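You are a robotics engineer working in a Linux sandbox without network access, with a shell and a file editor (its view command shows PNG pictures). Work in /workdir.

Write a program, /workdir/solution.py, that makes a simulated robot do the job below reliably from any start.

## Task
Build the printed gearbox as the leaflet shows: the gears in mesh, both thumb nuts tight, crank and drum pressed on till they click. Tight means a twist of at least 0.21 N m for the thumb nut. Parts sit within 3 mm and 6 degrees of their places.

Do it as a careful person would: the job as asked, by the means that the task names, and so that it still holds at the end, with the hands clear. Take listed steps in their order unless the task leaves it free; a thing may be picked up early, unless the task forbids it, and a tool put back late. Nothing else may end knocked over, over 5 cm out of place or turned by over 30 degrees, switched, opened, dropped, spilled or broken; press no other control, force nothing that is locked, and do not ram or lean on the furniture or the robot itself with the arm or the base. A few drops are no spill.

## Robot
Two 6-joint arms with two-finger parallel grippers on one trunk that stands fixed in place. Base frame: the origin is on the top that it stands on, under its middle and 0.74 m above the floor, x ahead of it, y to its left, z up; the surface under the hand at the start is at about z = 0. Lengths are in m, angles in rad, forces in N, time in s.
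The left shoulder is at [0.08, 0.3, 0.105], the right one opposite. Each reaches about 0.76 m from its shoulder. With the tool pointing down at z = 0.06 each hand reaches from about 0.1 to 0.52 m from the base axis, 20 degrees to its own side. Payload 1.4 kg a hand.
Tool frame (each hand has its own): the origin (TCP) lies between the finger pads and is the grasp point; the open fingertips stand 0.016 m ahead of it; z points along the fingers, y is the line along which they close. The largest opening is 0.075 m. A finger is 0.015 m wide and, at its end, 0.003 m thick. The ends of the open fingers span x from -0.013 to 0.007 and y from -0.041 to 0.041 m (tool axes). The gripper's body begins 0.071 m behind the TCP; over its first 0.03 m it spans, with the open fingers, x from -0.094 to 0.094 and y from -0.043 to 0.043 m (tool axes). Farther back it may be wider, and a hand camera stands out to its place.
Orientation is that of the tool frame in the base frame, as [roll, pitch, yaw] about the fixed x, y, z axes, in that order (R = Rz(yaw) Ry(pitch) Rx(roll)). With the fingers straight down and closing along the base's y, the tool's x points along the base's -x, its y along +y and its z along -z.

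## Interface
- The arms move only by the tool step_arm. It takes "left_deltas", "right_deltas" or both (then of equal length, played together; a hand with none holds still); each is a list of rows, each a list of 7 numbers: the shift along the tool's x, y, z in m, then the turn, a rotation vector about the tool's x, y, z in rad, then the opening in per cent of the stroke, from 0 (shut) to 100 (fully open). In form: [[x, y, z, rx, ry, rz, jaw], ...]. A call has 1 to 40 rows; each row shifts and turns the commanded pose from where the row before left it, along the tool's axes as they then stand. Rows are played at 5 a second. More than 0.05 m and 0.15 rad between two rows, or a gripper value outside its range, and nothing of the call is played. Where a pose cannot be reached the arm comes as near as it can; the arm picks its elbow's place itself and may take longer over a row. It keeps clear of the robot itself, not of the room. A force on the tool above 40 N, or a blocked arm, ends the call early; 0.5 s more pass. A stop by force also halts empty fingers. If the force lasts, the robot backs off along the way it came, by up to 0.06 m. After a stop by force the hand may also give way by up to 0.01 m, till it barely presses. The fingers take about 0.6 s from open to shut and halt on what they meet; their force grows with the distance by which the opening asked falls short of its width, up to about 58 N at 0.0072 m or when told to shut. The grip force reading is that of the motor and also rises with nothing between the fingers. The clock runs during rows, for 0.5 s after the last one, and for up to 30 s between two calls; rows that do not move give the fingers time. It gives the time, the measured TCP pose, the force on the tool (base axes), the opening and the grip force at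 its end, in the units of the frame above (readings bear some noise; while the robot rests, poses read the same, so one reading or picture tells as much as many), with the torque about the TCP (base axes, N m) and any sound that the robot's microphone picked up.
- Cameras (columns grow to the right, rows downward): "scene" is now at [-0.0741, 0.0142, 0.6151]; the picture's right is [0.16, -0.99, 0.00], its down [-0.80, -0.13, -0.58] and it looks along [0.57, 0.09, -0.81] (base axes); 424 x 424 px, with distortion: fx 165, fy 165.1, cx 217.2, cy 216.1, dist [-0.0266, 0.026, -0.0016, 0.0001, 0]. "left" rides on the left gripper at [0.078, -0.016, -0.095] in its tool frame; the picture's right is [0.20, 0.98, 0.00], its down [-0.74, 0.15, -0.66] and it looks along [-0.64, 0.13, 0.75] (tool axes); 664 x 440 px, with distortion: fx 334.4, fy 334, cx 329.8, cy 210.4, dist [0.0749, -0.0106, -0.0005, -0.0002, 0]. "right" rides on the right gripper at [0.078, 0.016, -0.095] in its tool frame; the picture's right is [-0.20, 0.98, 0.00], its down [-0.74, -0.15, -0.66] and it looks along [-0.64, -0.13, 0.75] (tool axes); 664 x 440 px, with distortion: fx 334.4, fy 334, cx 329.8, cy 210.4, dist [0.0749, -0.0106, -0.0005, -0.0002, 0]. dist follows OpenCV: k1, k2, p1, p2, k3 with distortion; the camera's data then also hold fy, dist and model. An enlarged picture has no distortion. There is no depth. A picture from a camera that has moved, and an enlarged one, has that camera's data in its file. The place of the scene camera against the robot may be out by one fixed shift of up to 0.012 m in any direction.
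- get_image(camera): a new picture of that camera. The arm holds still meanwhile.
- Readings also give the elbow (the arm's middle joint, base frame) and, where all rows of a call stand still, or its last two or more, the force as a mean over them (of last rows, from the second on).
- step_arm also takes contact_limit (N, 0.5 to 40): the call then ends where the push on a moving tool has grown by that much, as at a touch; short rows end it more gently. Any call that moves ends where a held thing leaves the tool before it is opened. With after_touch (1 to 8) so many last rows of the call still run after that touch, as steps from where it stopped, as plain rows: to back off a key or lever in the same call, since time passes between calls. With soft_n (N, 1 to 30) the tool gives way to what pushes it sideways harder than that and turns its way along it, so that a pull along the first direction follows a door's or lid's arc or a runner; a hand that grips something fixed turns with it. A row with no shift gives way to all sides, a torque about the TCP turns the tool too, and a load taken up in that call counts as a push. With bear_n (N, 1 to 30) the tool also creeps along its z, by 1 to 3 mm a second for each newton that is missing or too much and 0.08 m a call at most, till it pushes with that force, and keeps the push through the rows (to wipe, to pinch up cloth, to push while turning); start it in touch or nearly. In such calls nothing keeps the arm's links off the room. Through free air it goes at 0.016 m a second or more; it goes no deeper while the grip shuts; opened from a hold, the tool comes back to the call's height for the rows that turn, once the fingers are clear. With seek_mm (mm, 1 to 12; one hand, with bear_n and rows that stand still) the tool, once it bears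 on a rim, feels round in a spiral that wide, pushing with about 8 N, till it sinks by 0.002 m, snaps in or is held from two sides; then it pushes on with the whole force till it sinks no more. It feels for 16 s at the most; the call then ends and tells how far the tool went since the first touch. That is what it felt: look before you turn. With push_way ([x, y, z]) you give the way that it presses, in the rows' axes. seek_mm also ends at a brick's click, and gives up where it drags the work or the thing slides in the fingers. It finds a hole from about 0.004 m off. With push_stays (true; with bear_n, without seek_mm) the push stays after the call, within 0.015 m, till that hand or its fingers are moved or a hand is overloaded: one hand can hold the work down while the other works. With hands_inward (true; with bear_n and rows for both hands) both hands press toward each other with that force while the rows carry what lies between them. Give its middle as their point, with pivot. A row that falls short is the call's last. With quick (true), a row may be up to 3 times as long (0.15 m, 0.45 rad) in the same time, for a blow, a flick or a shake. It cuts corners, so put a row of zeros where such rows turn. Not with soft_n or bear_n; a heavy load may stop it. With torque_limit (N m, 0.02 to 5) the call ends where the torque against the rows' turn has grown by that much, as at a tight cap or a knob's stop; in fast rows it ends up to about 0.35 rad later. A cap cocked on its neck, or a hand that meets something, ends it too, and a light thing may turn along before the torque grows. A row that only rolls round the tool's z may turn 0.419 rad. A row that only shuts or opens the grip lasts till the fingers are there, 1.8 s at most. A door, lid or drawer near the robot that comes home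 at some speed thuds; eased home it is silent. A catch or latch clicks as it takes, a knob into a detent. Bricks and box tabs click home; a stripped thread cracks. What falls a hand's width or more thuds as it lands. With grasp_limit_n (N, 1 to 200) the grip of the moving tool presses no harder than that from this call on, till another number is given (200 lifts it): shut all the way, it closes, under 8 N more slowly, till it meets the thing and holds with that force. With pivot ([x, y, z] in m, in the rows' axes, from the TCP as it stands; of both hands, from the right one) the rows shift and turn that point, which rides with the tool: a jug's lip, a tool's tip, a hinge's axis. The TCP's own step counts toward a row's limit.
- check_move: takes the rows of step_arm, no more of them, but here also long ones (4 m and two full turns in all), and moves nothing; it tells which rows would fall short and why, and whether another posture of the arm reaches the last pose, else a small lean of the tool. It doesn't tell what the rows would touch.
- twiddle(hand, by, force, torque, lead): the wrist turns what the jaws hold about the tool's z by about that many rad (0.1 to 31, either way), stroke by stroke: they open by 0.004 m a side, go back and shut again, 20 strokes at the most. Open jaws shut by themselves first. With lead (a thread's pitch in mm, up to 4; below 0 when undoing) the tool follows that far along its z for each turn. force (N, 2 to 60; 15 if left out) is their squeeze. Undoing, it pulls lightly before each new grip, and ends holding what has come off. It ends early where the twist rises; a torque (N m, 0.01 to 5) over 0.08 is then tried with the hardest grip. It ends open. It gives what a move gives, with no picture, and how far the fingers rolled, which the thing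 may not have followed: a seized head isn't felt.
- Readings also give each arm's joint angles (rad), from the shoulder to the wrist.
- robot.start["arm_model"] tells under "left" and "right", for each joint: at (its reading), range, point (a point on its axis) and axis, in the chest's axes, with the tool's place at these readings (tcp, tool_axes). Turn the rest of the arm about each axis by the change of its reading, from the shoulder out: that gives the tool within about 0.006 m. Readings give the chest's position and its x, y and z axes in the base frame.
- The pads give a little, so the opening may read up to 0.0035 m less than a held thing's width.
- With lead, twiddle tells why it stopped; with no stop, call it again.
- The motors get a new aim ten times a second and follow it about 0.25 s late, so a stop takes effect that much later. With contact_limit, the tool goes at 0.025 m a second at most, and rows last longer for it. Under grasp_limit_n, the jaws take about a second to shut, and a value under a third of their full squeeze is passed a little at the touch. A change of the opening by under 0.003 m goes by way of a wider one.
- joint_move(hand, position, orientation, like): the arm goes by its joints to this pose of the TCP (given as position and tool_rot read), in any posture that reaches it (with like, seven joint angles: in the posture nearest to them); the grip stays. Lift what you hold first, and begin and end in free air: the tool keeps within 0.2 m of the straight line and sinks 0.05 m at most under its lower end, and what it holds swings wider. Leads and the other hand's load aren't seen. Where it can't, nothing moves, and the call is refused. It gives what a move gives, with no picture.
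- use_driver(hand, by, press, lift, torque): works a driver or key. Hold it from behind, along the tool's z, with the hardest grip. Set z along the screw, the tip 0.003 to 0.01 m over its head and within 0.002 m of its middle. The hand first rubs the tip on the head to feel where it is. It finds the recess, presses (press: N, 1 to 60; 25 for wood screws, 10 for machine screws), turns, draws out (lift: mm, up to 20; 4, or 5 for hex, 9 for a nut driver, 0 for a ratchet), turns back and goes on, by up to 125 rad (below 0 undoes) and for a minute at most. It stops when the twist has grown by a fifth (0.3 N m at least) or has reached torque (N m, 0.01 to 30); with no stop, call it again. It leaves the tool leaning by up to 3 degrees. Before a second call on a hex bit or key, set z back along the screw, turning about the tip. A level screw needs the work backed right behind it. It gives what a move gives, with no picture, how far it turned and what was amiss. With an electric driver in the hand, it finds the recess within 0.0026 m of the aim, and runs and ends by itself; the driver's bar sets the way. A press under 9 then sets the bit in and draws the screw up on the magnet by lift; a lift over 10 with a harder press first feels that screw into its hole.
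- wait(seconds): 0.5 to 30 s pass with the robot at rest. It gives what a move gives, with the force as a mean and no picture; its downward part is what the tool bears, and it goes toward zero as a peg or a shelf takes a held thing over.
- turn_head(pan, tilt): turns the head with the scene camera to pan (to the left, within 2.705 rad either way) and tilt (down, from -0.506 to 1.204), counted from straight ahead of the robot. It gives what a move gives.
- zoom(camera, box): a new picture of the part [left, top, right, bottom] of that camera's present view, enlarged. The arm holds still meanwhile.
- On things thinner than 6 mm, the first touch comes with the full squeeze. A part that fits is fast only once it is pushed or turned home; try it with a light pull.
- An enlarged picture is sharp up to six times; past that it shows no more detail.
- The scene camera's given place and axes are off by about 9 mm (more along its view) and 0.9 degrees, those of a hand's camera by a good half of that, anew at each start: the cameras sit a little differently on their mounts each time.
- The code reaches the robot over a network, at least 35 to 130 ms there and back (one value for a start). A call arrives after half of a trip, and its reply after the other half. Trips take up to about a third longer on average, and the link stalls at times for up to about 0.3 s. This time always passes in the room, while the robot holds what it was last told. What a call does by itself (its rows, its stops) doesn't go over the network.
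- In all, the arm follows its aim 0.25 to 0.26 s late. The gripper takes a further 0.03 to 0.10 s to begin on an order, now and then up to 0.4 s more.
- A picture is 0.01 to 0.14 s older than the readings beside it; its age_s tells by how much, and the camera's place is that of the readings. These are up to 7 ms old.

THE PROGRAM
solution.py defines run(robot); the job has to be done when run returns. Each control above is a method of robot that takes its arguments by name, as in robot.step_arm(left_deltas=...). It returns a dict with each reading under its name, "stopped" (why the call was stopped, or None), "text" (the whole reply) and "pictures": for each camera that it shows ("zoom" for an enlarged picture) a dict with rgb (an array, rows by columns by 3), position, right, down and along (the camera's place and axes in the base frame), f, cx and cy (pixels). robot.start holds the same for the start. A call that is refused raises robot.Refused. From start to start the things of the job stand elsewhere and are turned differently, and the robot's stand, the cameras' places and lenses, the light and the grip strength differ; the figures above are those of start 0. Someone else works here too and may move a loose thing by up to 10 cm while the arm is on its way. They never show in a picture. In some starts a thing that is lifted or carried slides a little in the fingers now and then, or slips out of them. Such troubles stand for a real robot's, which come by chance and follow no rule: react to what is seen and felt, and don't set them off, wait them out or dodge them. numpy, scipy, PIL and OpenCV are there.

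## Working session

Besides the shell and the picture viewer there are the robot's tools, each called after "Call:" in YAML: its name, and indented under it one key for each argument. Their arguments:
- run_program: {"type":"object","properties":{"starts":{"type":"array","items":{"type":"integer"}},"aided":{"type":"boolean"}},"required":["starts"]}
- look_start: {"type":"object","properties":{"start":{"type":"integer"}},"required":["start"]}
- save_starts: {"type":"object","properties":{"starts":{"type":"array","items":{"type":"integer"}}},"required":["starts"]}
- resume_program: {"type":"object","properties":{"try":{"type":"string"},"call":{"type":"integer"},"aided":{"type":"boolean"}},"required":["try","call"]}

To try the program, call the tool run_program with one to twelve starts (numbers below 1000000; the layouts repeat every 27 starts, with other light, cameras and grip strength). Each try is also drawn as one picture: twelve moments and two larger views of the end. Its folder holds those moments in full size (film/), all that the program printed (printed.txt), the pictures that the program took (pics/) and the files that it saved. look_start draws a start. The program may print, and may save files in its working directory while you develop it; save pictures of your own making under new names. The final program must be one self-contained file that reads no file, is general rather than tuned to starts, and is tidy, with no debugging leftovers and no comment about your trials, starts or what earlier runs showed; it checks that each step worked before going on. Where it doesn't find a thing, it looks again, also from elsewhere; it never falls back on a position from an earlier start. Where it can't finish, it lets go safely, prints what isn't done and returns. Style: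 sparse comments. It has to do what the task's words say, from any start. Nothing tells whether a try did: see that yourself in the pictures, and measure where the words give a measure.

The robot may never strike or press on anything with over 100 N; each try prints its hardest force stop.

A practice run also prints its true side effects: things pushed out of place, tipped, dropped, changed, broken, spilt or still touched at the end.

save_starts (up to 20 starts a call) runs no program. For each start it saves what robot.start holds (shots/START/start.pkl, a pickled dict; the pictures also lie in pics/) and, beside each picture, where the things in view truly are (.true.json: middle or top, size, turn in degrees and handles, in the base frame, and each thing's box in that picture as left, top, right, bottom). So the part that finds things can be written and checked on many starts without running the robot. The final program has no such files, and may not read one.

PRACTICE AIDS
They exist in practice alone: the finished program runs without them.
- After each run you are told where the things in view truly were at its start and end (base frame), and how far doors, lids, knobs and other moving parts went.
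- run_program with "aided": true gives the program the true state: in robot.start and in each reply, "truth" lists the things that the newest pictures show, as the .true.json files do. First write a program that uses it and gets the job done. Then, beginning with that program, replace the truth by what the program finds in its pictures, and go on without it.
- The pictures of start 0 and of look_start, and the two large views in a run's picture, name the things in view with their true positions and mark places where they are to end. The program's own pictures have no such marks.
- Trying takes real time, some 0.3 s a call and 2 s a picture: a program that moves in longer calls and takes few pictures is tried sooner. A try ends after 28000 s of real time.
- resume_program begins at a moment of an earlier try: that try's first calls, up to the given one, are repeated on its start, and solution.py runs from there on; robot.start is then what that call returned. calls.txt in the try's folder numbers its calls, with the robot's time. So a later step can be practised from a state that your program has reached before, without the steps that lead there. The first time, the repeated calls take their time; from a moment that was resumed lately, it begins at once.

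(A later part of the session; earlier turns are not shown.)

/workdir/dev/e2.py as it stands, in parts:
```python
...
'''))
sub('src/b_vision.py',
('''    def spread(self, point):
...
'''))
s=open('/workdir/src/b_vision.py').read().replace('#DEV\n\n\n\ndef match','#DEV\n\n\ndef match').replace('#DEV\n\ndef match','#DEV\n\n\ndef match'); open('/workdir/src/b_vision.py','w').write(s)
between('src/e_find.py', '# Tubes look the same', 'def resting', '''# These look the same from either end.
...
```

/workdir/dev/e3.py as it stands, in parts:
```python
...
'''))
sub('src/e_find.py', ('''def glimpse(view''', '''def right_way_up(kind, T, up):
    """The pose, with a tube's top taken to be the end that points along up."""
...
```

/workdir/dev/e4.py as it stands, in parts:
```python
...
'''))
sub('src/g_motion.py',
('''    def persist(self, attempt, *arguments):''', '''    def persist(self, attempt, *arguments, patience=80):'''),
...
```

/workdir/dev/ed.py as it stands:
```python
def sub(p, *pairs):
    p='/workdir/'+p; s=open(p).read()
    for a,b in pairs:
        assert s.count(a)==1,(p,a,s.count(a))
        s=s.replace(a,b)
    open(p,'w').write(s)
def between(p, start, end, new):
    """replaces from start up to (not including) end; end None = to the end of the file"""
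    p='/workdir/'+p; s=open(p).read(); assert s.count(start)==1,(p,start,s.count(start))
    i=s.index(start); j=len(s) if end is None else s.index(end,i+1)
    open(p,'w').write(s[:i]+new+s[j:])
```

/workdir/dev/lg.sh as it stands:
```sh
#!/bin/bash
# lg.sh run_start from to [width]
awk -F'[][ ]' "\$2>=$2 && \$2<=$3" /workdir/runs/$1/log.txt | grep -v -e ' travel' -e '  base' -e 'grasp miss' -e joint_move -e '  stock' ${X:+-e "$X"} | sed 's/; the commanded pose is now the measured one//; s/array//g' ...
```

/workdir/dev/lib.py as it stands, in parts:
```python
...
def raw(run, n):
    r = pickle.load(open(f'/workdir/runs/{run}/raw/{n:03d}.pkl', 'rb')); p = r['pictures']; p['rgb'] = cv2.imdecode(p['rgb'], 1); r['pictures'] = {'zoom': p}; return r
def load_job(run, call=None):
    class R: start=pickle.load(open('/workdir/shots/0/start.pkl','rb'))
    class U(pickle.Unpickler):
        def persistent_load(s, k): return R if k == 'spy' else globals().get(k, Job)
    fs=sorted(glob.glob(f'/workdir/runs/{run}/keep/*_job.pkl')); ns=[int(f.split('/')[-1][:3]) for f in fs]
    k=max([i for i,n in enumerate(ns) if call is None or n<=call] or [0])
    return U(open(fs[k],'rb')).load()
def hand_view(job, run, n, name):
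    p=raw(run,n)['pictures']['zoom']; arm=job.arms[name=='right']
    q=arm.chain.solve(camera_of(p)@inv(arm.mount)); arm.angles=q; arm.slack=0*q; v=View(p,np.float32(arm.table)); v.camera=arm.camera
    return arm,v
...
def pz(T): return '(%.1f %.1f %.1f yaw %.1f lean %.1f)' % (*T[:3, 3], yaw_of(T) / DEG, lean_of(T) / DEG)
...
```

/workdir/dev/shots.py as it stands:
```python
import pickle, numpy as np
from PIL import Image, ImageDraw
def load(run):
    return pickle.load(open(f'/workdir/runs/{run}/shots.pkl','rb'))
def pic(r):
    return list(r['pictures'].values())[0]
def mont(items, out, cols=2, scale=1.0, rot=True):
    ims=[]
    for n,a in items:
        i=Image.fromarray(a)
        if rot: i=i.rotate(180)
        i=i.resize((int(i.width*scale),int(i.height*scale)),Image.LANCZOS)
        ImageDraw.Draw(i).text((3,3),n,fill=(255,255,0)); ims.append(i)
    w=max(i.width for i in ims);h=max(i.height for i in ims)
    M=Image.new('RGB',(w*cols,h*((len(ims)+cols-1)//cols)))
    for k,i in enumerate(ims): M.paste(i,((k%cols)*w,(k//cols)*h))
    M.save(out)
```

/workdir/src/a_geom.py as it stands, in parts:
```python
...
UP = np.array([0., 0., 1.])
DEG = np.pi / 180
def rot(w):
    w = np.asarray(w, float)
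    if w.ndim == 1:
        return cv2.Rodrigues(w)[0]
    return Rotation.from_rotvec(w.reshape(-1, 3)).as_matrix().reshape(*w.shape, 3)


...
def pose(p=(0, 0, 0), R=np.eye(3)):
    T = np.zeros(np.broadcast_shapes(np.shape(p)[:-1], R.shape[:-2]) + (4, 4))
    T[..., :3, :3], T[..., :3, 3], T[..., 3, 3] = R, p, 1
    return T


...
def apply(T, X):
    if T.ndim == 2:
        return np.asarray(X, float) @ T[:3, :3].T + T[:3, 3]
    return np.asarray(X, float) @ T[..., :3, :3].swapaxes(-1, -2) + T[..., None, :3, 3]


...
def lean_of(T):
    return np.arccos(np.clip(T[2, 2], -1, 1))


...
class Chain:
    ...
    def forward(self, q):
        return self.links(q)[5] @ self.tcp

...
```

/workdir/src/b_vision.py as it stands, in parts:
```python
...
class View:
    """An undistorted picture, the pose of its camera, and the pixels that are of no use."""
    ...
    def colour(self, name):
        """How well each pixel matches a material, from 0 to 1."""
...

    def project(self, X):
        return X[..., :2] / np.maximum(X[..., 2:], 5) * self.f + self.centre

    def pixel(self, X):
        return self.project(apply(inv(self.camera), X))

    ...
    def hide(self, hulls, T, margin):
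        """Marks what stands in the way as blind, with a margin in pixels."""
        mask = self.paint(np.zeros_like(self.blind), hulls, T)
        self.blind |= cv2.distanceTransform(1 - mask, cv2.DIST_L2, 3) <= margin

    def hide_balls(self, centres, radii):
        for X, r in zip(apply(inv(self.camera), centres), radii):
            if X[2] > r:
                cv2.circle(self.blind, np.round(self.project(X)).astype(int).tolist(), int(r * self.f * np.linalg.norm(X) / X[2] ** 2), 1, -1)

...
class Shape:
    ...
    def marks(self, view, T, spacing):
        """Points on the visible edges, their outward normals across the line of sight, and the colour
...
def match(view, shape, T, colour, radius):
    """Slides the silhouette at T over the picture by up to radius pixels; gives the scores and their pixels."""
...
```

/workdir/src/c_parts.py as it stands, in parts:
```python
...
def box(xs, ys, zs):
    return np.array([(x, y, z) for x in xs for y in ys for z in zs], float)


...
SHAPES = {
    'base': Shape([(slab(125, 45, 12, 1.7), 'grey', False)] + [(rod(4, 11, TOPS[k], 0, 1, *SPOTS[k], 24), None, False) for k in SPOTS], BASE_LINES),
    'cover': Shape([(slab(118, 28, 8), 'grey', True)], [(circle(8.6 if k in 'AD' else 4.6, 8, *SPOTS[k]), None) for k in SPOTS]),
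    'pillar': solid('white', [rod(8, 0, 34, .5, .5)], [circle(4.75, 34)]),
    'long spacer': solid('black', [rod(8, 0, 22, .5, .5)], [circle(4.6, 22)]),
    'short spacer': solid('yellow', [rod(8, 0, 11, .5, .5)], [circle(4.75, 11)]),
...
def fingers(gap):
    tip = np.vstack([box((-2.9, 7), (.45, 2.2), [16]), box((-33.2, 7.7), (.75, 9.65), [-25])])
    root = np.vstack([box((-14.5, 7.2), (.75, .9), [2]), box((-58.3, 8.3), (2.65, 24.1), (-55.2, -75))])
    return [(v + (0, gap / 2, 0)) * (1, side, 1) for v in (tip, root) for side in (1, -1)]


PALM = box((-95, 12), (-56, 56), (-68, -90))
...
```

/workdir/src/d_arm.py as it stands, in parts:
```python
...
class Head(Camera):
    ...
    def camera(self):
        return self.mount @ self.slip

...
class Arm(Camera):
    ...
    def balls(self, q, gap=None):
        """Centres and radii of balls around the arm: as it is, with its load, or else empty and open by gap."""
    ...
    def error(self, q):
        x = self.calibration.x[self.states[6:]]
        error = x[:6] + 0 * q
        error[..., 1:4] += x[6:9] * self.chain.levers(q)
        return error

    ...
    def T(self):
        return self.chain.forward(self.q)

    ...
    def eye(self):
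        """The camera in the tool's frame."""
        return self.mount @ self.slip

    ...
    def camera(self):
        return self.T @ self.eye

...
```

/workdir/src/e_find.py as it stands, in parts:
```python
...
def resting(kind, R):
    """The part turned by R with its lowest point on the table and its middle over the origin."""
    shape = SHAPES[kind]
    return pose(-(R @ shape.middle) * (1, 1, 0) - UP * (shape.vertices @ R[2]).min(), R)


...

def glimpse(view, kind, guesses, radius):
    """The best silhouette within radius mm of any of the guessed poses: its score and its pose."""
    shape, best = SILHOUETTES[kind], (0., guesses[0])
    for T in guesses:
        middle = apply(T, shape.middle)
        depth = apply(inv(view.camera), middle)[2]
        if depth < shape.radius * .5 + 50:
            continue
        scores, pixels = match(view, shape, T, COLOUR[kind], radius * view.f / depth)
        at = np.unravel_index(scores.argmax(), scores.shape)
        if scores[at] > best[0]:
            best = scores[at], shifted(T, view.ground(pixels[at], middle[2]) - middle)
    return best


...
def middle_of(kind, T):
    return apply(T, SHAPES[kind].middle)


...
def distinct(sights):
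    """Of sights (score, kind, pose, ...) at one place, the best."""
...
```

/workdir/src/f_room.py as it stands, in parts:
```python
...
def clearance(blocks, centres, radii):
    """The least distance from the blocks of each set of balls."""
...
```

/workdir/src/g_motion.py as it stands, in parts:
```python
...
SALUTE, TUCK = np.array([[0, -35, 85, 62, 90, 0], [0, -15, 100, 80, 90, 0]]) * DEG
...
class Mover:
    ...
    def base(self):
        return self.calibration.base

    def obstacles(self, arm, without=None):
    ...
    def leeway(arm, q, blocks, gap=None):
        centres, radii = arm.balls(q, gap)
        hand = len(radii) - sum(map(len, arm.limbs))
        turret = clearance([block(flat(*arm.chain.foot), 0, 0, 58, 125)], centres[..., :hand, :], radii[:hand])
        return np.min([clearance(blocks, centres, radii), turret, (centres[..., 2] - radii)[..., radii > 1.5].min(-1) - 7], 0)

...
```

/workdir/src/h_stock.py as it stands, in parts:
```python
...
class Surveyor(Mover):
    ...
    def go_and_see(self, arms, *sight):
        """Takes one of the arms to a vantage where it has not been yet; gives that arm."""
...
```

```bash
cd /workdir && X='patches' dev/lg.sh 036_start7 505 560 230 | tail -32; echo ....; X='patches' dev/lg.sh 036_start7 715 735 200 | tail; echo ....;  X='patches' dev/lg.sh 036_start9 575 598 200 | tail -12
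```

```text
[506 938s]   any pillar 0.17 [0.13, 0.33] (304.2 -23.4 4.6 yaw -55.2 lean 26.3) rivals [(-0.05, 44), (0.15, 46), (0.01, 28), (0.03, 56), (0.03, 59), (0.06, 24), (0.02, 59), (0.02, 44), (-0.02, 73), (-0.0, 25), (0.17, 26), (0.02, 2
[506 938s] INSPECT pillar [328.5 188.1  15. ] truth [164. -28.  17.] err [164.5 216.1  -2. ] yaw 106.0 tilt 0
[514 956s]   any pillar 0.09 [0.01, 0.34] (312.7 140.8 -14.9 yaw 140.1 lean 58.0) rivals [(-0.0, 74), (-0.01, 72), (-0.15, 59), (-0.16, 44), (0.0, 90), (-0.15, 76), (-0.01, 90), (-0.01, 90), (0.01, 59), (0.09, 58), (-0.03, 89), (-
[514 956s] INSPECT pillar [364.6 -13.   15. ] truth [164. -28.  17.] err [200.6  15.   -2. ] yaw 106.0 tilt 0
[522 970s]   any pillar 0.09 [0.21, 0.31] (379.0 1.9 3.6 yaw 86.3 lean 88.6) rivals [(-0.11, 59), (0.03, 76), (0.09, 88), (-0.01, 82), (-0.01, 89), (0.02, 70), (-0.11, 45), (0.03, 83), (-0.07, 59), (0.03, 76), (0.09, 88), (-0.14, 
[522 970s] search for ['pillar']
[527 982s] INSPECT pillar [-34.4  -4.   15. ] truth [164. -28.  17.] err [-198.4   24.    -2. ] yaw 106.0 tilt 0
[534 993s] INSPECT pillar [  54.4 -305.7   15. ] truth [ 191. -132.   17.] err [-136.6 -173.7   -2. ] yaw 108.0 tilt 0
[544 1006s]   any pillar -0.04 [0.22, 0.06] (79.7 -259.3 68.8 yaw 77.5 lean 77.2) rivals [(-0.1, 60), (-0.15, 64), (-0.1, 46), (-0.13, 76), (-0.09, 44), (-0.17, 29), (-0.16, 76), (-0.15, 32), (-0.04, 77), (-0.18, 44), (-0.15, 73),
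[544 1006s] INSPECT pillar [  56.6 -235.9   15. ] truth [ 191. -132.   17.] err [-134.4 -103.9   -2. ] yaw 108.0 tilt 0
[546 1014s] INSPECT pillar [  32.3 -334.    15. ] truth [ 191. -132.   17.] err [-158.7 -202.    -2. ] yaw 108.0 tilt 0
[547 1014s]   check 20 right hand would fall short: row 13, 14, 15, 16, 17, 18, 19, 20 (row 13: the arm would meet the robot's body; short by 0.006 m and 0.052 rad; no clear posture reaches the last pose from here)
[548 1014s]   check 20 right hand would fall short: row 14, 15, 16, 17, 18, 19, 20 (row 14: the arm would meet the robot's body; short by 0.02 m and 0.157 rad; no clear posture reaches the last pose from here)
[549 1014s]   check 20 right hand would fall short: row 14, 15, 16, 17, 18, 19, 20 (row 14: the arm would meet the robot's body; short by 0.018 m and 0.192 rad; no clear posture reaches the last pose from here)
[550 1014s]   check 20 right hand would fall short: row 14, 15, 16, 17, 18, 19, 20 (row 14: the arm would meet the robot's body; short by 0.013 m and 0.035 rad; no clear posture reaches the last pose from here)
[551 1014s]   check 20 right hand would fall short: row 15, 16, 17, 18, 19, 20 (row 15: the arm would meet the robot's body; short by 0.026 m and 0.07 rad; no clear posture reaches the last pose from here)
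[551 1014s] search for ['pillar']
[555 1026s] INSPECT pillar [ 14.2 235.1  15. ] truth [164. -28.  17.] err [-149.8  263.1   -2. ] yaw 106.0 tilt 0
[557 1030s]    < step_arm {} stopped in row 13 (left hand): the force on the tool passed its limit at 61 N (the readings are from after the stop) 
[557 1030s] TROUBLE Trouble('no pillar is in reach') 
....
[724 1307s]   any pillar 0.06 [0.44, 0.02] (169.3 -260.8 37.2 yaw 71.4 lean 87.4) rivals [(0.04, 74), (0.05, 90), (0.06, 87), (-0.04, 89), (0.05, 81), (-0.11, 74), (0.04, 74), (-0.14, 59), (0.04, 78),
[724 1307s] search for ['pillar']
[725 1307s]   check 15 left hand would fall short: row 8, 9, 10, 11, 12, 13, 14, 15 (row 8: the arm would meet the robot's body; short by 0.029 m and 0.524 rad; another posture of the arm reaches the 
[729 1323s] INSPECT pillar [ 16.9 230.9  15. ] truth [164. -28.  17.] err [-147.1  258.9   -2. ] yaw 106.0 tilt 0
[731 1328s]    < step_arm {} stopped in row 16 (left hand): the force on the tool passed its limit at 111 N (the readings are from after the stop) 
[731 1328s] TROUBLE Trouble('no pillar is in reach') 
....
[579 1174s]   any pillar 0.11 [0.36, 0.31] (373.2 -90.6 49.6 yaw 88.8 lean 89.3) rivals [(-0.01, 58), (-0.01, 78), (0.0, 90), (-0.09, 17), (-0.08, 14), (0.11, 89), (-0.18, 29), (-0.07, 48), (0.07, 85)
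[579 1174s] INSPECT pillar [289.4  24.9  15. ] truth [309. 125.  29.] err [ -19.6 -100.1  -14. ] yaw 171.0 tilt 0
[589 1193s]   any pillar 0.15 [0.37, 0.06] (231.8 2.1 3.3 yaw 82.3 lean 77.5) rivals [(0.05, 60), (0.09, 87), (0.15, 77), (0.01, 90), (0.0, 75), (0.05, 89), (0.11, 76), (0.04, 72), (0.0, 74), (-0.0, 5
[589 1193s] search for ['pillar']
[594 1206s] INSPECT pillar [  33.9 -220.6   15. ] truth [95. 75. 17.] err [ -61.1 -295.6   -2. ] yaw -168.0 tilt 0
[596 1212s]    < step_arm {} stopped in row 21 (right hand): the force on the tool passed its limit at 120 N (the readings are from after the stop) 
[596 1212s] search for ['pillar']
```

```bash
cd /workdir/dev && cat > t22.py <<'EOF'
from lib import *
for run,call,name,point in (('036_start7',555,'left',(14.2,235.1,15)),('036_start7',729,'left',(16.9,230.9,15)),('036_start9',594,'right',(33.9,-220.6,15))):
    job=load_job(run,call); arm,v=hand_view(job,run,call,name); arm.held=None; arm.gap=75
    other=job.arms[name=='left']; other.angles=SALUTE-other.error(SALUTE)
    job.barred=lambda *a:0; arm.adrift=False
    def follow(path,**k):
        path=np.vstack([arm.q,path]); print(' stops',*np.round(path/DEG).astype(int).tolist()[::1][-8:])
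        P=np.vstack([np.linspace(a,b,8,endpoint=False) for a,b in zip(path,path[1:])]+[path[-1]])
        c,r=arm.balls(P); n=len(r)-sum(map(len,arm.limbs)); up=slice(n,n+len(arm.limbs[0]))
        d=np.linalg.norm(c[:,:n,None]-c[:,None,up],axis=-1)-r[:n,None]-r[up]
        L=job.leeway(arm,P,job.obstacles(arm)); k=d.min((1,2)).argmin()
        print(' min hand-upper arm %.0f at %d/%d'%(d.min(),k,len(P)),np.round(P[k]/DEG),'ball',c[k,d[k].min(1).argmin()],'leeway min %.0f at %d'%(L.min(),L.argmin()),'end',d[-1].min().round(),L[-1].round(),pz(arm.chain.forward(P[-1])))
    arm.follow=follow; print(run,np.round(arm.q/DEG),arm.chain.points[:3].round())
    job.go_and_see([arm],np.array(point,float),(165,210,270),[])
EOF
python3 t22.py; ls ../runs/036_start7/film ../runs/036_start9/film | tr '\n' ' '
```

```text
036_start7 [153. -30. 129.  81.  89. -67.] [[ 60. 300.  64.]
 [ 80. 300. 105.]
 [ 80. 300. 369.]]
 stops [153, -30, 129, 81, 89, -67] [153, -30, 129, 81, 89, -67] [153, -3, 127, 84, 97, -13] [153, -3, 128, 82, 97, -13] [153, -2, 129, 81, 97, -13] [153, -2, 130, 80, 97, -13] [153, -1, 131, 79, 97, -13] [153, -1, 131, 77, 97, -13]
 min hand-upper arm -13 at 40/57 [153.  -2. 130.  80.  97. -13.] ball [  9.71 251.95 196.9 ] leeway min 10 at 15 end -13.0 10.0 (-8.6 231.4 65.4 yaw 12.0 lean 151.3)
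036_start7 [153. -30. 128.  81.  91. -68.] [[ 60. 300.  64.]
 [ 80. 300. 105.]
 [ 80. 300. 369.]]
 stops [153, -30, 128, 81, 91, -68] [153, -30, 128, 81, 91, -68] [136, 0, 125, 84, 94, -7] [136, 0, 126, 83, 94, -7] [136, 0, 126, 82, 94, -7] [136, 1, 127, 80, 94, -7] [136, 1, 128, 79, 94, -7] [136, 2, 129, 78, 94, -7]
 min hand-upper arm -11 at 41/57 [136.   1. 127.  80.  94.  -7.] ball [  5.96 244.44 196.27] leeway min 7 at 56 end -11.0 7.0 (-2.4 218.3 65.4 yaw 36.0 lean 151.3)
036_start9 [116. -29. 129.  81.  88.  67.] [[  60. -300.   64.]
 [  80. -300.  105.]
 [  80. -300.  369.]]
 stops [116, -29, 129, 81, 88, 67] [116, -29, 129, 81, 88, 67] [140, -3, 127, 84, 98, -14] [140, -2, 128, 82, 98, -14] [140, -1, 129, 80, 98, -14] [140, -1, 131, 78, 98, -14] [140, 0, 132, 76, 98, -14] [140, 1, 133, 74, 98, -14]
 min hand-upper arm -16 at 15/57 [137.  -6. 127.  83.  97.  -4.] ball [  15.75 -258.06  209.64] leeway min 13 at 48 end -14.0 13.0 (8.7 -212.7 51.9 yaw -24.0 lean 151.4)
../runs/036_start7/film: 00_0s.png 01_42s.png 02_119s.png 03_178s.png 04_254s.png 05_371s.png 06_629s.png 07_870s.png 08_1138s.png 09_1337s.png 10_1567s.png 11_1824s.png  ../runs/036_start9/film: 00_0s.png 01_72s.png 02_178s.png 03_286s.png 04_591s.png 05_911s.png 06_1261s.png 07_1568s.png 08_2207s.png 09_2715s.png 10_3562s.png 11_3761s.png 
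```

```bash
cd /workdir/dev && cat > e5.py <<'EOF'
from ed import *
sub('src/g_motion.py', ("""        return np.min([clearance(blocks, centres, radii), turret, (centres""", """        upper = slice(hand, hand + len(arm.limbs[0]))
        itself = np.linalg.norm(centres[..., :hand, None, :] - centres[..., None, upper, :], axis=-1) - radii[:hand, None] - radii[upper] - 5
        return np.min([clearance(blocks, centres, radii), turret, itself.min((-1, -2)), (centres"""))
EOF
python3 e5.py; cd ..; for s in 1 7 9; do echo == $s; awk '/DROPPED pillar/{p=1} p&&/RECOVERED|LOST/{print; exit} p' runs/036_start$s/log.txt | grep "DROPPED\|INSPECT\|  any\|STEP\|search for\|TROUBLE\|RECOV\|LOST" | sed 's/rivals.*\] truth/truth/; s/ err .*yaw [-0-9.]* tilt/ tilt/' | cut -c1-125 > /tmp/p$s.txt; head -14 /tmp/p$s.txt; echo ...; tail -12 /tmp/p$s.txt; done
```

```text
== 1
[445 811s] DROPPED pillar at (308.1 129.2 111.4 yaw 115.7 lean 171.3)
[447 813s] TROUBLE Dropped('the pillar slipped out of the fingers') 
[461 818s] INSPECT pillar [300.4 118.9  15. ] truth [218.  81.  17.] tilt 0
[469 847s]   any pillar 0.20 [0.31, 0.31] (267.5 146.5 32.9 yaw 40.6 lean 89.4) truth [218.  81.  17.] tilt 0
[469 847s] INSPECT pillar [300.2 -57.6  15. ] truth [ 242. -146.   17.] tilt 0
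[477 863s]   any pillar 0.13 [0.17, 0.18] (309.6 -41.2 16.2 yaw -83.2 lean 88.6) truth [ 242. -146.   17.] tilt 0
[477 863s] INSPECT pillar [304.4 290.8  15. ] truth [218.  81.  17.] tilt 0
[480 871s] INSPECT pillar [337.8 -56.9  15. ] truth [ 242. -146.   17.] tilt 0
[490 885s]   any pillar 0.24 [0.35, 0.35] (319.0 -100.8 27.2 yaw 38.2 lean 88.3) truth [ 242. -146.   17.] tilt 0
[490 885s] search for ['pillar']
[493 892s] INSPECT pillar [304.9 137.3  15. ] truth [218.  81.  17.] tilt 0
[503 909s]   any pillar 0.05 [0.1, 0.23] (318.0 137.6 14.3 yaw -63.0 lean 33.5) truth [218.  81.  17.] tilt 0
[503 909s] INSPECT pillar [445.5 315.1  15. ] truth [218.  81.  17.] tilt 0
[506 920s] INSPECT pillar [369.1 196.5  15. ] truth [218.  81.  17.] tilt 0
...
[894 1610s] INSPECT pillar [ 140.  -110.5   15. ] truth [ 242. -146.   17.] tilt 0
[902 1618s]   any pillar 0.00 [0.02, 0.03] (178.4 -140.0 -12.8 yaw -64.3 lean 44.5) truth [ 242. -146.   17.] tilt 0
[902 1618s] INSPECT pillar [  39.7 -220.4   15. ] truth [ 242. -146.   17.] tilt 0
[903 1618s] search for ['pillar']
[906 1628s] INSPECT pillar [361.  -92.9  15. ] truth [ 242. -146.   17.] tilt 0
[914 1641s]   any pillar 0.06 [0.34, 0.05] (327.6 -59.8 -36.1 yaw -150.6 lean 40.4) truth [ 242. -146.   17.] tilt 0
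[914 1641s] search for ['pillar']
[917 1653s] INSPECT pillar [-74.7 -38.5  15. ] truth [218.  81.  17.] tilt 0
[926 1666s]   any pillar 0.06 [0.21, 0.19] (-30.4 35.5 54.9 yaw -55.6 lean 67.0) truth [218.  81.  17.] tilt 0
[926 1666s] STEP pillar threaded 1 right cost 7.24 tilt 32.00 (16, 17, 0.0) (618.7 -123.6 0.4 yaw 147.5 lean 0.0)  
[948 1701s] STEP pillar threaded 1 left cost 1.46 tilt 8.00 (16, 17, 0.0) (225.0 110.0 0.0 yaw -168.0 lean 0.0)  
[962 1720s] RECOVERED pillar
== 7
[353 673s] DROPPED pillar at (313.8 167.1 110.6 yaw 117.6 lean 171.9)
[355 675s] TROUBLE Dropped('the pillar slipped out of the fingers') 
[369 680s] INSPECT pillar [291.6 155.8  15. ] truth [164. -28.  17.] tilt 0
[377 711s]   any pillar 0.03 [0.08, 0.09] (280.4 167.3 30.9 yaw 20.8 lean 44.2) truth [164. -28.  17.] tilt 0
[377 711s] INSPECT pillar [315.4 127.3  15. ] truth [164. -28.  17.] tilt 0
[385 723s]   any pillar 0.31 [0.47, 0.38] (310.7 125.2 0.7 yaw -5.6 lean 0.8) truth [164. -28.  17.] tilt 0
[385 723s] INSPECT pillar [209.8 126.1  15. ] truth [164. -28.  17.] tilt 0
[393 736s]   any pillar -0.06 [0.06, 0.08] (300.8 124.7 24.7 yaw -21.1 lean 61.2) truth [164. -28.  17.] tilt 0
[393 736s] INSPECT pillar [262.4 314.2  15. ] truth [164. -28.  17.] tilt 0
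[396 744s] search for ['pillar']
[401 754s] INSPECT pillar [324.7 147.1  15. ] truth [164. -28.  17.] tilt 0
[411 772s]   any pillar 0.07 [0.04, 0.35] (281.4 169.9 25.6 yaw 79.6 lean 91.0) truth [164. -28.  17.] tilt 0
[411 772s] INSPECT pillar [307. -44.  15.] truth [164. -28.  17.] tilt 0
[419 789s]   any pillar 0.20 [0.26, 0.33] (317.0 -43.4 -2.1 yaw -124.7 lean 90.3) truth [164. -28.  17.] tilt 0
...
[852 1554s]   any pillar 0.09 [0.07, 0.35] (342.8 2.9 36.7 yaw -115.1 lean 70.6) truth [164. -28.  17.] tilt 0
[852 1554s] search for ['pillar']
[857 1565s] INSPECT pillar [328.8 189.2  15. ] truth [164. -28.  17.] tilt 0
[865 1580s]   any pillar 0.12 [0.05, 0.32] (284.6 185.3 -1.3 yaw -11.6 lean 80.0) truth [164. -28.  17.] tilt 0
[865 1580s] INSPECT pillar [364.2  -9.1  15. ] truth [164. -28.  17.] tilt 0
[875 1601s]   any pillar 0.14 [0.34, 0.01] (335.0 -37.2 -66.1 yaw -170.2 lean 60.4) truth [164. -28.  17.] tilt 0
[875 1601s] INSPECT pillar [ 534.  -342.7   15. ] truth [ 422. -288.   17.] tilt 0
[878 1609s] INSPECT pillar [308.   83.1  15. ] truth [164. -28.  17.] tilt 0
[888 1630s]   any pillar 0.54 [0.58, 0.57] (300.3 122.5 11.9 yaw -0.1 lean 0.7) truth [164. -28.  17.] tilt 0
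[888 1630s] STEP pillar threaded 1 left cost 5.88 tilt 0.00 (16, 25, 0.0) (300.3 122.5 11.9 yaw -0.1 lean 0.7) ASTRAY 
[907 1664s] STEP pillar threaded 1 left cost 1.58 tilt 8.00 (16, 17, 0.0) (155.0 -30.0 0.0 yaw -72.0 lean 0.0)  
[920 1678s] RECOVERED pillar
== 9
[43 86s] DROPPED pillar at (296.5 189.3 115.9 yaw 109.5 lean 172.5)
[45 89s] TROUBLE Dropped('the pillar slipped out of the fingers') 
[59 94s] INSPECT pillar [273.3 195.9  15. ] truth [309. 125.  29.] tilt 0
[67 130s]   any pillar -0.12 [0.08, 0.03] (288.3 182.8 -20.2 yaw 84.7 lean 58.6) truth [309. 125.  29.] tilt 0
[67 130s] INSPECT pillar [170.7 171.3  15. ] truth [95. 75. 17.] tilt 0
[75 146s]   any pillar 0.06 [0.01, 0.28] (156.0 222.4 104.1 yaw 131.8 lean 57.3) truth [95. 75. 17.] tilt 0
[75 146s] INSPECT pillar [263.6 226.8  15. ] truth [309. 125.  29.] tilt 0
[83 159s]   any pillar 0.13 [0.26, 0.34] (325.1 224.1 5.6 yaw 0.4 lean 95.9) truth [391. 209.  17.] tilt 0
[83 159s] INSPECT pillar [328.3 126.2  15. ] truth [309. 125.  29.] tilt 0
[91 175s]   any pillar 0.16 [0.13, 0.33] (323.7 96.9 -4.3 yaw -143.7 lean 91.5) truth [309. 125.  29.] tilt 0
[91 175s] search for ['pillar']
[94 185s] INSPECT pillar [291.1 128.2  15. ] truth [309. 125.  29.] tilt 0
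[102 198s]   any pillar 0.07 [0.12, 0.31] (308.7 115.0 9.4 yaw 63.6 lean 25.7) truth [309. 125.  29.] tilt 0
[102 198s] INSPECT pillar [271.4  47.5  15. ] truth [309. 125.  29.] tilt 0
...
[1429 2869s] search for ['pillar']
[1434 2880s] search for ['pillar']
[1437 2887s] INSPECT pillar [  68.2 -292.2   15. ] truth [95. 75. 17.] tilt 0
[1442 2898s] search for ['pillar']
[1447 2909s] INSPECT pillar [162.7 338.5  15. ] truth [309. 125.  29.] tilt 0
[1457 2922s] INSPECT pillar [366.7 315.6  15. ] truth [391. 209.  17.] tilt 0
[1464 2934s] INSPECT pillar [192.4 166.7  15. ] truth [309. 125.  29.] tilt 0
[1472 2948s]   any pillar 0.17 [0.04, 0.52] (217.5 131.6 54.2 yaw 166.1 lean 43.2) truth [309. 125.  29.] tilt 0
[1472 2948s] INSPECT pillar [393.8 291.7  15. ] truth [391. 209.  17.] tilt 0
[1479 2968s] search for ['pillar']
[1484 2977s] TROUBLE Trouble('no pillar is in reach') 
[1484 2977s] LOST pillar no pillar is in reach truth [528. -30.  17.] tilt 0
```

```bash
cd /workdir && ls runs/036_start9/snap | sed -n 8,30p | tr '\n' ' '; ls runs/036_start9/raw | sed -n 22,50p | tr '\n' ' '; cd dev; cat > t23.py <<'EOF'
from lib import *
ims=[]
for run,calls in (('036_start9',(50,51,63,86,93)),('036_start7',(360,361,373,380,400)),('036_start1',(452,453,465,492,499))):
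    have=[int(f[-7:-4]) for f in glob.glob(f'/workdir/runs/{run}/raw/???.pkl')]
    for c in calls:
        c=min(have,key=lambda h:abs(h-c-.1)); ims.append((f'{run[4:]} {c}',raw(run,c)['pictures']['zoom']['rgb']))
mont(ims,'/workdir/pics/a.png',5,.48)
EOF
python3 t23.py
```

```text
037_pillar.jpg 062_wide_pillar.jpg 066_wide_pillar.jpg 067_any0_pillar.jpg 067_any1_pillar.jpg 070_wide_pillar.jpg 074_wide_pillar.jpg 075_any0_pillar.jpg 075_any1_pillar.jpg 078_wide_pillar.jpg 082_wide_pillar.jpg 083_any0_pillar.jpg 083_any1_pillar.jpg 086_wide_pillar.jpg 090_wide_pillar.jpg 091_any0_pillar.jpg 091_any1_pillar.jpg 094_search.jpg 097_wide_pillar.jpg 1002_wide_pillar.jpg 1005_wide_pillar.jpg 1014_wide_pillar.jpg 1018_wide_pillar.jpg 053.pkl 054.pkl 055.pkl 056.pkl 057.pkl 058.pkl 059.pkl 062.pkl 063.pkl 066.pkl 067.pkl 070.pkl 071.pkl 074.pkl 075.pkl 078.pkl 079.pkl 082.pkl 083.pkl 086.pkl 087.pkl 090.pkl 091.pkl 094.pkl 097.pkl 098.pkl 1002.pkl 1005.pkl 1006.pkl 
```

View /workdir/pics/a.png

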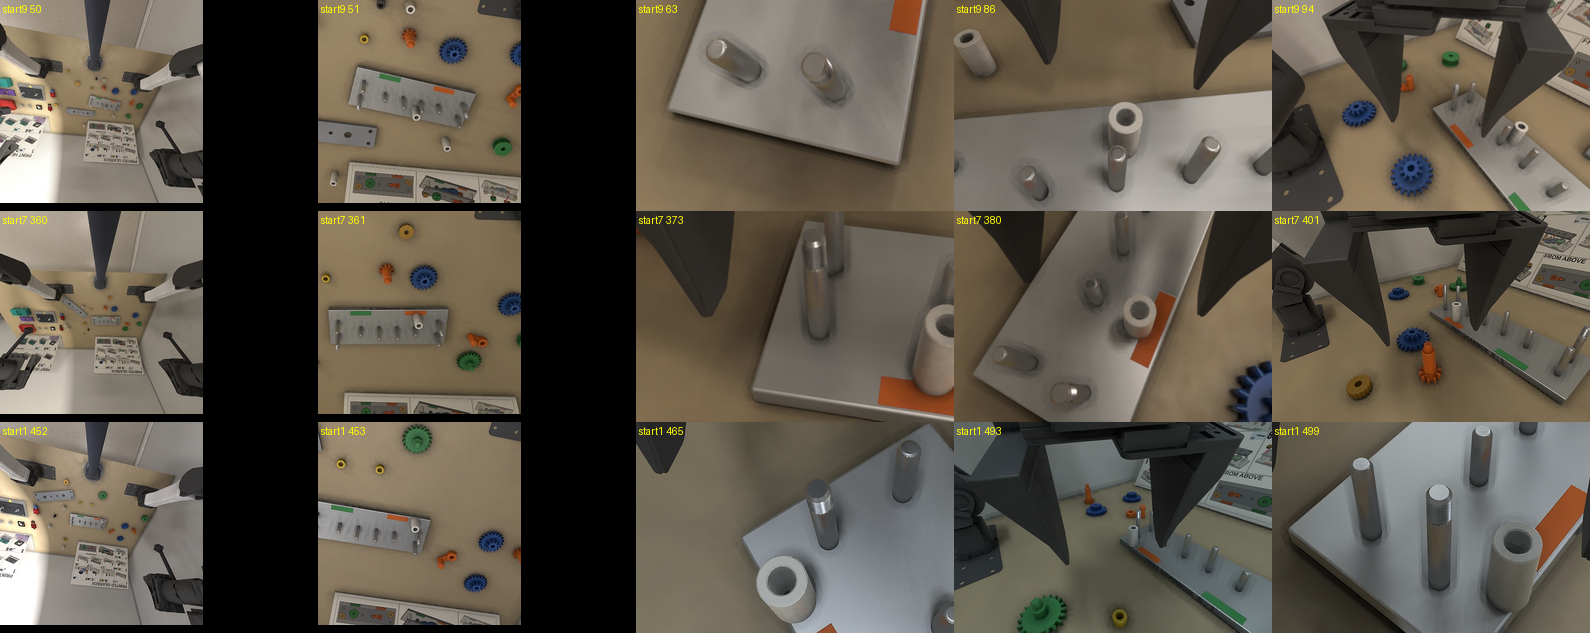

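```bash
cd /workdir/dev && cat > e5.py <<'EOF'
from ed import *
sub('src/b_vision.py', ("""    def project(self, X):""", '''    def edges(self, width):
        """For eight directions, how surely an edge lies across it within so many pixels."""
        if width not in self.maps:
            smooth = cv2.GaussianBlur(self.sharp, (0, 0), .5 + width / 5)
            gx, gy = (cv2.Sobel(smooth, cv2.CV_32F, *order) for order in ((1, 0), (0, 1)))
            slopes = [np.linalg.norm(gx * np.cos(a) + gy * np.sin(a), axis=2) for a in np.arange(8, dtype=np.float32) * np.pi / 8]
            gain = (1 + width / 3) / (smooth.mean(2) + 20)
            self.maps[width] = [cv2.dilate(np.tanh(np.maximum(slopes[k] - 1.5 * slopes[k - 4], 0) * gain), np.ones((width, width))) for k in range(8)]
        return self.maps[width]

    def project(self, X):'''))
open('/workdir/src/b_vision.py','a').write('''

def match_edges(view, shape, T, colour, radius):
    """As match, for a thing that has the colour of what lies behind it."""
    scale, play = view.scale(T[:3, 3]), int(radius) + 1
    X, N, _ = shape.marks(view.whole(), T, 1.5 * scale)
    P = view.pixel(apply(T, X))
    n = view.pixel(apply(T, X + .1 * N)) - P
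    maps, window = view.edges(int(2 * scale) | 1), lambda image, p: cv2.getRectSubPix(image, (2 * play + 1,) * 2, tuple(map(float, p)), patchType=cv2.CV_32F)
    found, seen, clear = *np.zeros((2, 2 * play + 1, 2 * play + 1)), np.pad(1 - view.blind[1:-1, 1:-1], 1)
    for p, k in zip(P, np.round(np.arctan2(n[:, 1], n[:, 0]) * 8 / np.pi).astype(int) % 8):
        usable = window(clear, p)
        found, seen = found + usable * window(maps[k], p), seen + usable
    middle = view.pixel(apply(T, shape.middle))
    scores = found / np.maximum(seen, max(.8 * len(P), 60)) * window(cv2.blur(view.colour(colour), (int(8 * scale) | 1,) * 2), middle)
    return scores, middle + np.stack(np.meshgrid(*[np.arange(-play, play + 1)] * 2), -1)
''')
sub('src/b_vision.py', ("""    def hide_balls(self""", """    def whole(self):
        view = copy(self)
        view.blind = 0 * self.blind
        return view

    def hide_balls(self"""))
sub('src/e_find.py', ("def glimpse(view, kind, guesses, radius):", "def glimpse(view, kind, guesses, radius, matcher=match):"), ("scores, pixels = match(view", "scores, pixels = matcher(view"))
EOF
python3 e5.py; cat > t24.py <<'EOF'
from lib import *
def plate_search(job,view):
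    R=[np.eye(3)]+[rot(UP*y)@rot((np.pi/2,0,0)) for y in np.arange(12)*np.pi/12]; out=[]
    for X in apply(job.base,box(np.arange(-112,113,28),(-28,0,28),[12])):
        if view.usable(view.pixel(X),-20): out.append(glimpse(view,'pillar',[pose(X)@resting('pillar',r) for r in R],15,match_edges))
    return [(s,T) for s,_,T in distinct([(s,'pillar',T) for s,T in out])]
if __name__=='__main__':
  for run,calls,tr in (('036_start9',(51,52,53,62,78,86,94,97),(309,125)),('036_start7',(361,373,376,380,384,401),(300,122)),('036_start1',(453,464,468,493,498),(305,112))):
    have=[int(f[-7:-4]) for f in glob.glob(f'/workdir/runs/{run}/raw/???.pkl')]
    for c in calls:
        c=min(have,key=lambda h:abs(h-c-.1)); job=load_job(run,c); p=raw(run,c)['pictures']['zoom']
        if p['position'][2]>.55: v=View(p,np.float32(job.head.table)); v.camera=v.camera@job.head.slip; name='head'
        else:
            name=min(('left','right'),key=lambda n:np.linalg.norm(np.array(raw(run,c).get(n+'_position',(0,.1 if n=='left' else -9,0)))-p['position'])); arm,v=hand_view(job,run,c,name); v.hide(fingers(75)+[PALM],arm.T,5)
        v.hide(SHAPES['base'].hulls[1:],job.base,1.5*v.scale(job.base[:3,3])); t=time.time()
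        print(run,c,name,'%.1f'%v.scale(job.base[:3,3]),[(round(float(s),2),int(lean_of(T)/DEG),*np.round(middle_of('pillar',T)[:2]-tr).astype(int).tolist()) for s,T in plate_search(job,v)[:4]],'%.1fs'%(time.time()-t))
EOF
python3 t24.py
```

```text
036_start9 51 head 1.0 [(0.8, 90, 9, -1), (0.66, 90, -16, -133), (0.55, 90, -61, -128), (0.54, 90, -8, 7)] 1.7s
036_start9 52 head 0.8 [(0.44, 90, -72, -116), (0.39, 90, -62, -26), (0.39, 90, -48, 92), (0.36, 90, -15, -133)] 1.2s
036_start9 53 head 1.2 [(0.9, 0, 2, -2), (0.51, 0, -17, -134), (0.43, 90, 1, -97), (0.43, 90, 16, 28)] 1.0s
036_start9 62 left 2.8 [(0.6, 90, 26, 93), (0.59, 90, -33, 109), (0.5, 90, -55, 12), (0.48, 90, -8, 107)] 1.9s
036_start9 78 left 3.1 [(0.55, 90, -46, 99), (0.42, 90, 13, 48), (0.42, 90, 15, 64), (0.42, 90, -59, 26)] 1.2s
036_start9 86 left 3.9 [(0.92, 0, 1, -1), (0.4, 90, 10, -32), (0.38, 90, 15, 24), (0.37, 90, 6, -58)] 1.8s
036_start9 94 left 1.5 [(0.71, 0, 5, -2), (0.54, 90, -46, 87), (0.44, 90, 5, -43), (0.44, 0, -10, 5)] 2.0s
036_start9 97 left 3.2 [(0.95, 0, 1, -1), (0.52, 90, 9, -26), (0.52, 90, -56, 10), (0.48, 0, -15, 6)] 2.7s
036_start7 361 head 1.0 [(0.81, 0, 3, 2), (0.53, 90, 1, -164), (0.5, 90, -11, 37), (0.48, 90, -6, -76)] 1.8s
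036_start7 373 left 4.9 [(0.52, 90, -11, 55), (0.48, 90, -13, 35), (0.44, 90, 49, 21), (0.39, 0, -2, 0)] 1.5s
036_start7 376 left 2.4 [(0.8, 0, 2, 2), (0.64, 90, 0, 61), (0.6, 90, -6, -37), (0.59, 90, 61, 54)] 1.6s
036_start7 380 left 2.8 [(0.91, 0, 1, 0), (0.5, 0, 32, -38), (0.47, 90, 59, 40), (0.38, 90, -4, -48)] 2.2s
036_start7 384 left 3.7 [(0.95, 0, 2, 1), (0.53, 90, -15, -30), (0.52, 90, 49, 30), (0.51, 90, -8, 53)] 2.0s
036_start7 401 left 1.4 [(0.83, 0, -5, -1), (0.63, 90, 8, 31), (0.63, 0, 14, 5), (0.56, 90, 3, -146)] 1.8s
036_start1 453 head 1.0 [(0.71, 90, -19, 15), (0.55, 90, 33, -104), (0.53, 90, -17, -172), (0.51, 90, 32, -67)] 1.9s
036_start1 464 left 3.9 [(0.73, 0, -21, 2), (0.61, 90, -13, 24), (0.5, 90, 48, 16), (0.39, 90, 50, -35)] 1.9s
036_start1 468 left 2.4 [(0.72, 0, -22, 6), (0.6, 0, 30, 6), (0.57, 90, 39, -29), (0.52, 90, -9, -16)] 1.6s
036_start1 493 left 1.6 [(0.57, 0, -14, 10), (0.44, 90, 30, -114), (0.43, 90, 33, 53), (0.43, 90, 32, -69)] 1.6s
036_start1 498 left 2.6 [(0.67, 0, -21, 5), (0.58, 90, 46, 25), (0.5, 90, -9, -21), (0.42, 0, 34, 5)] 1.7s
```

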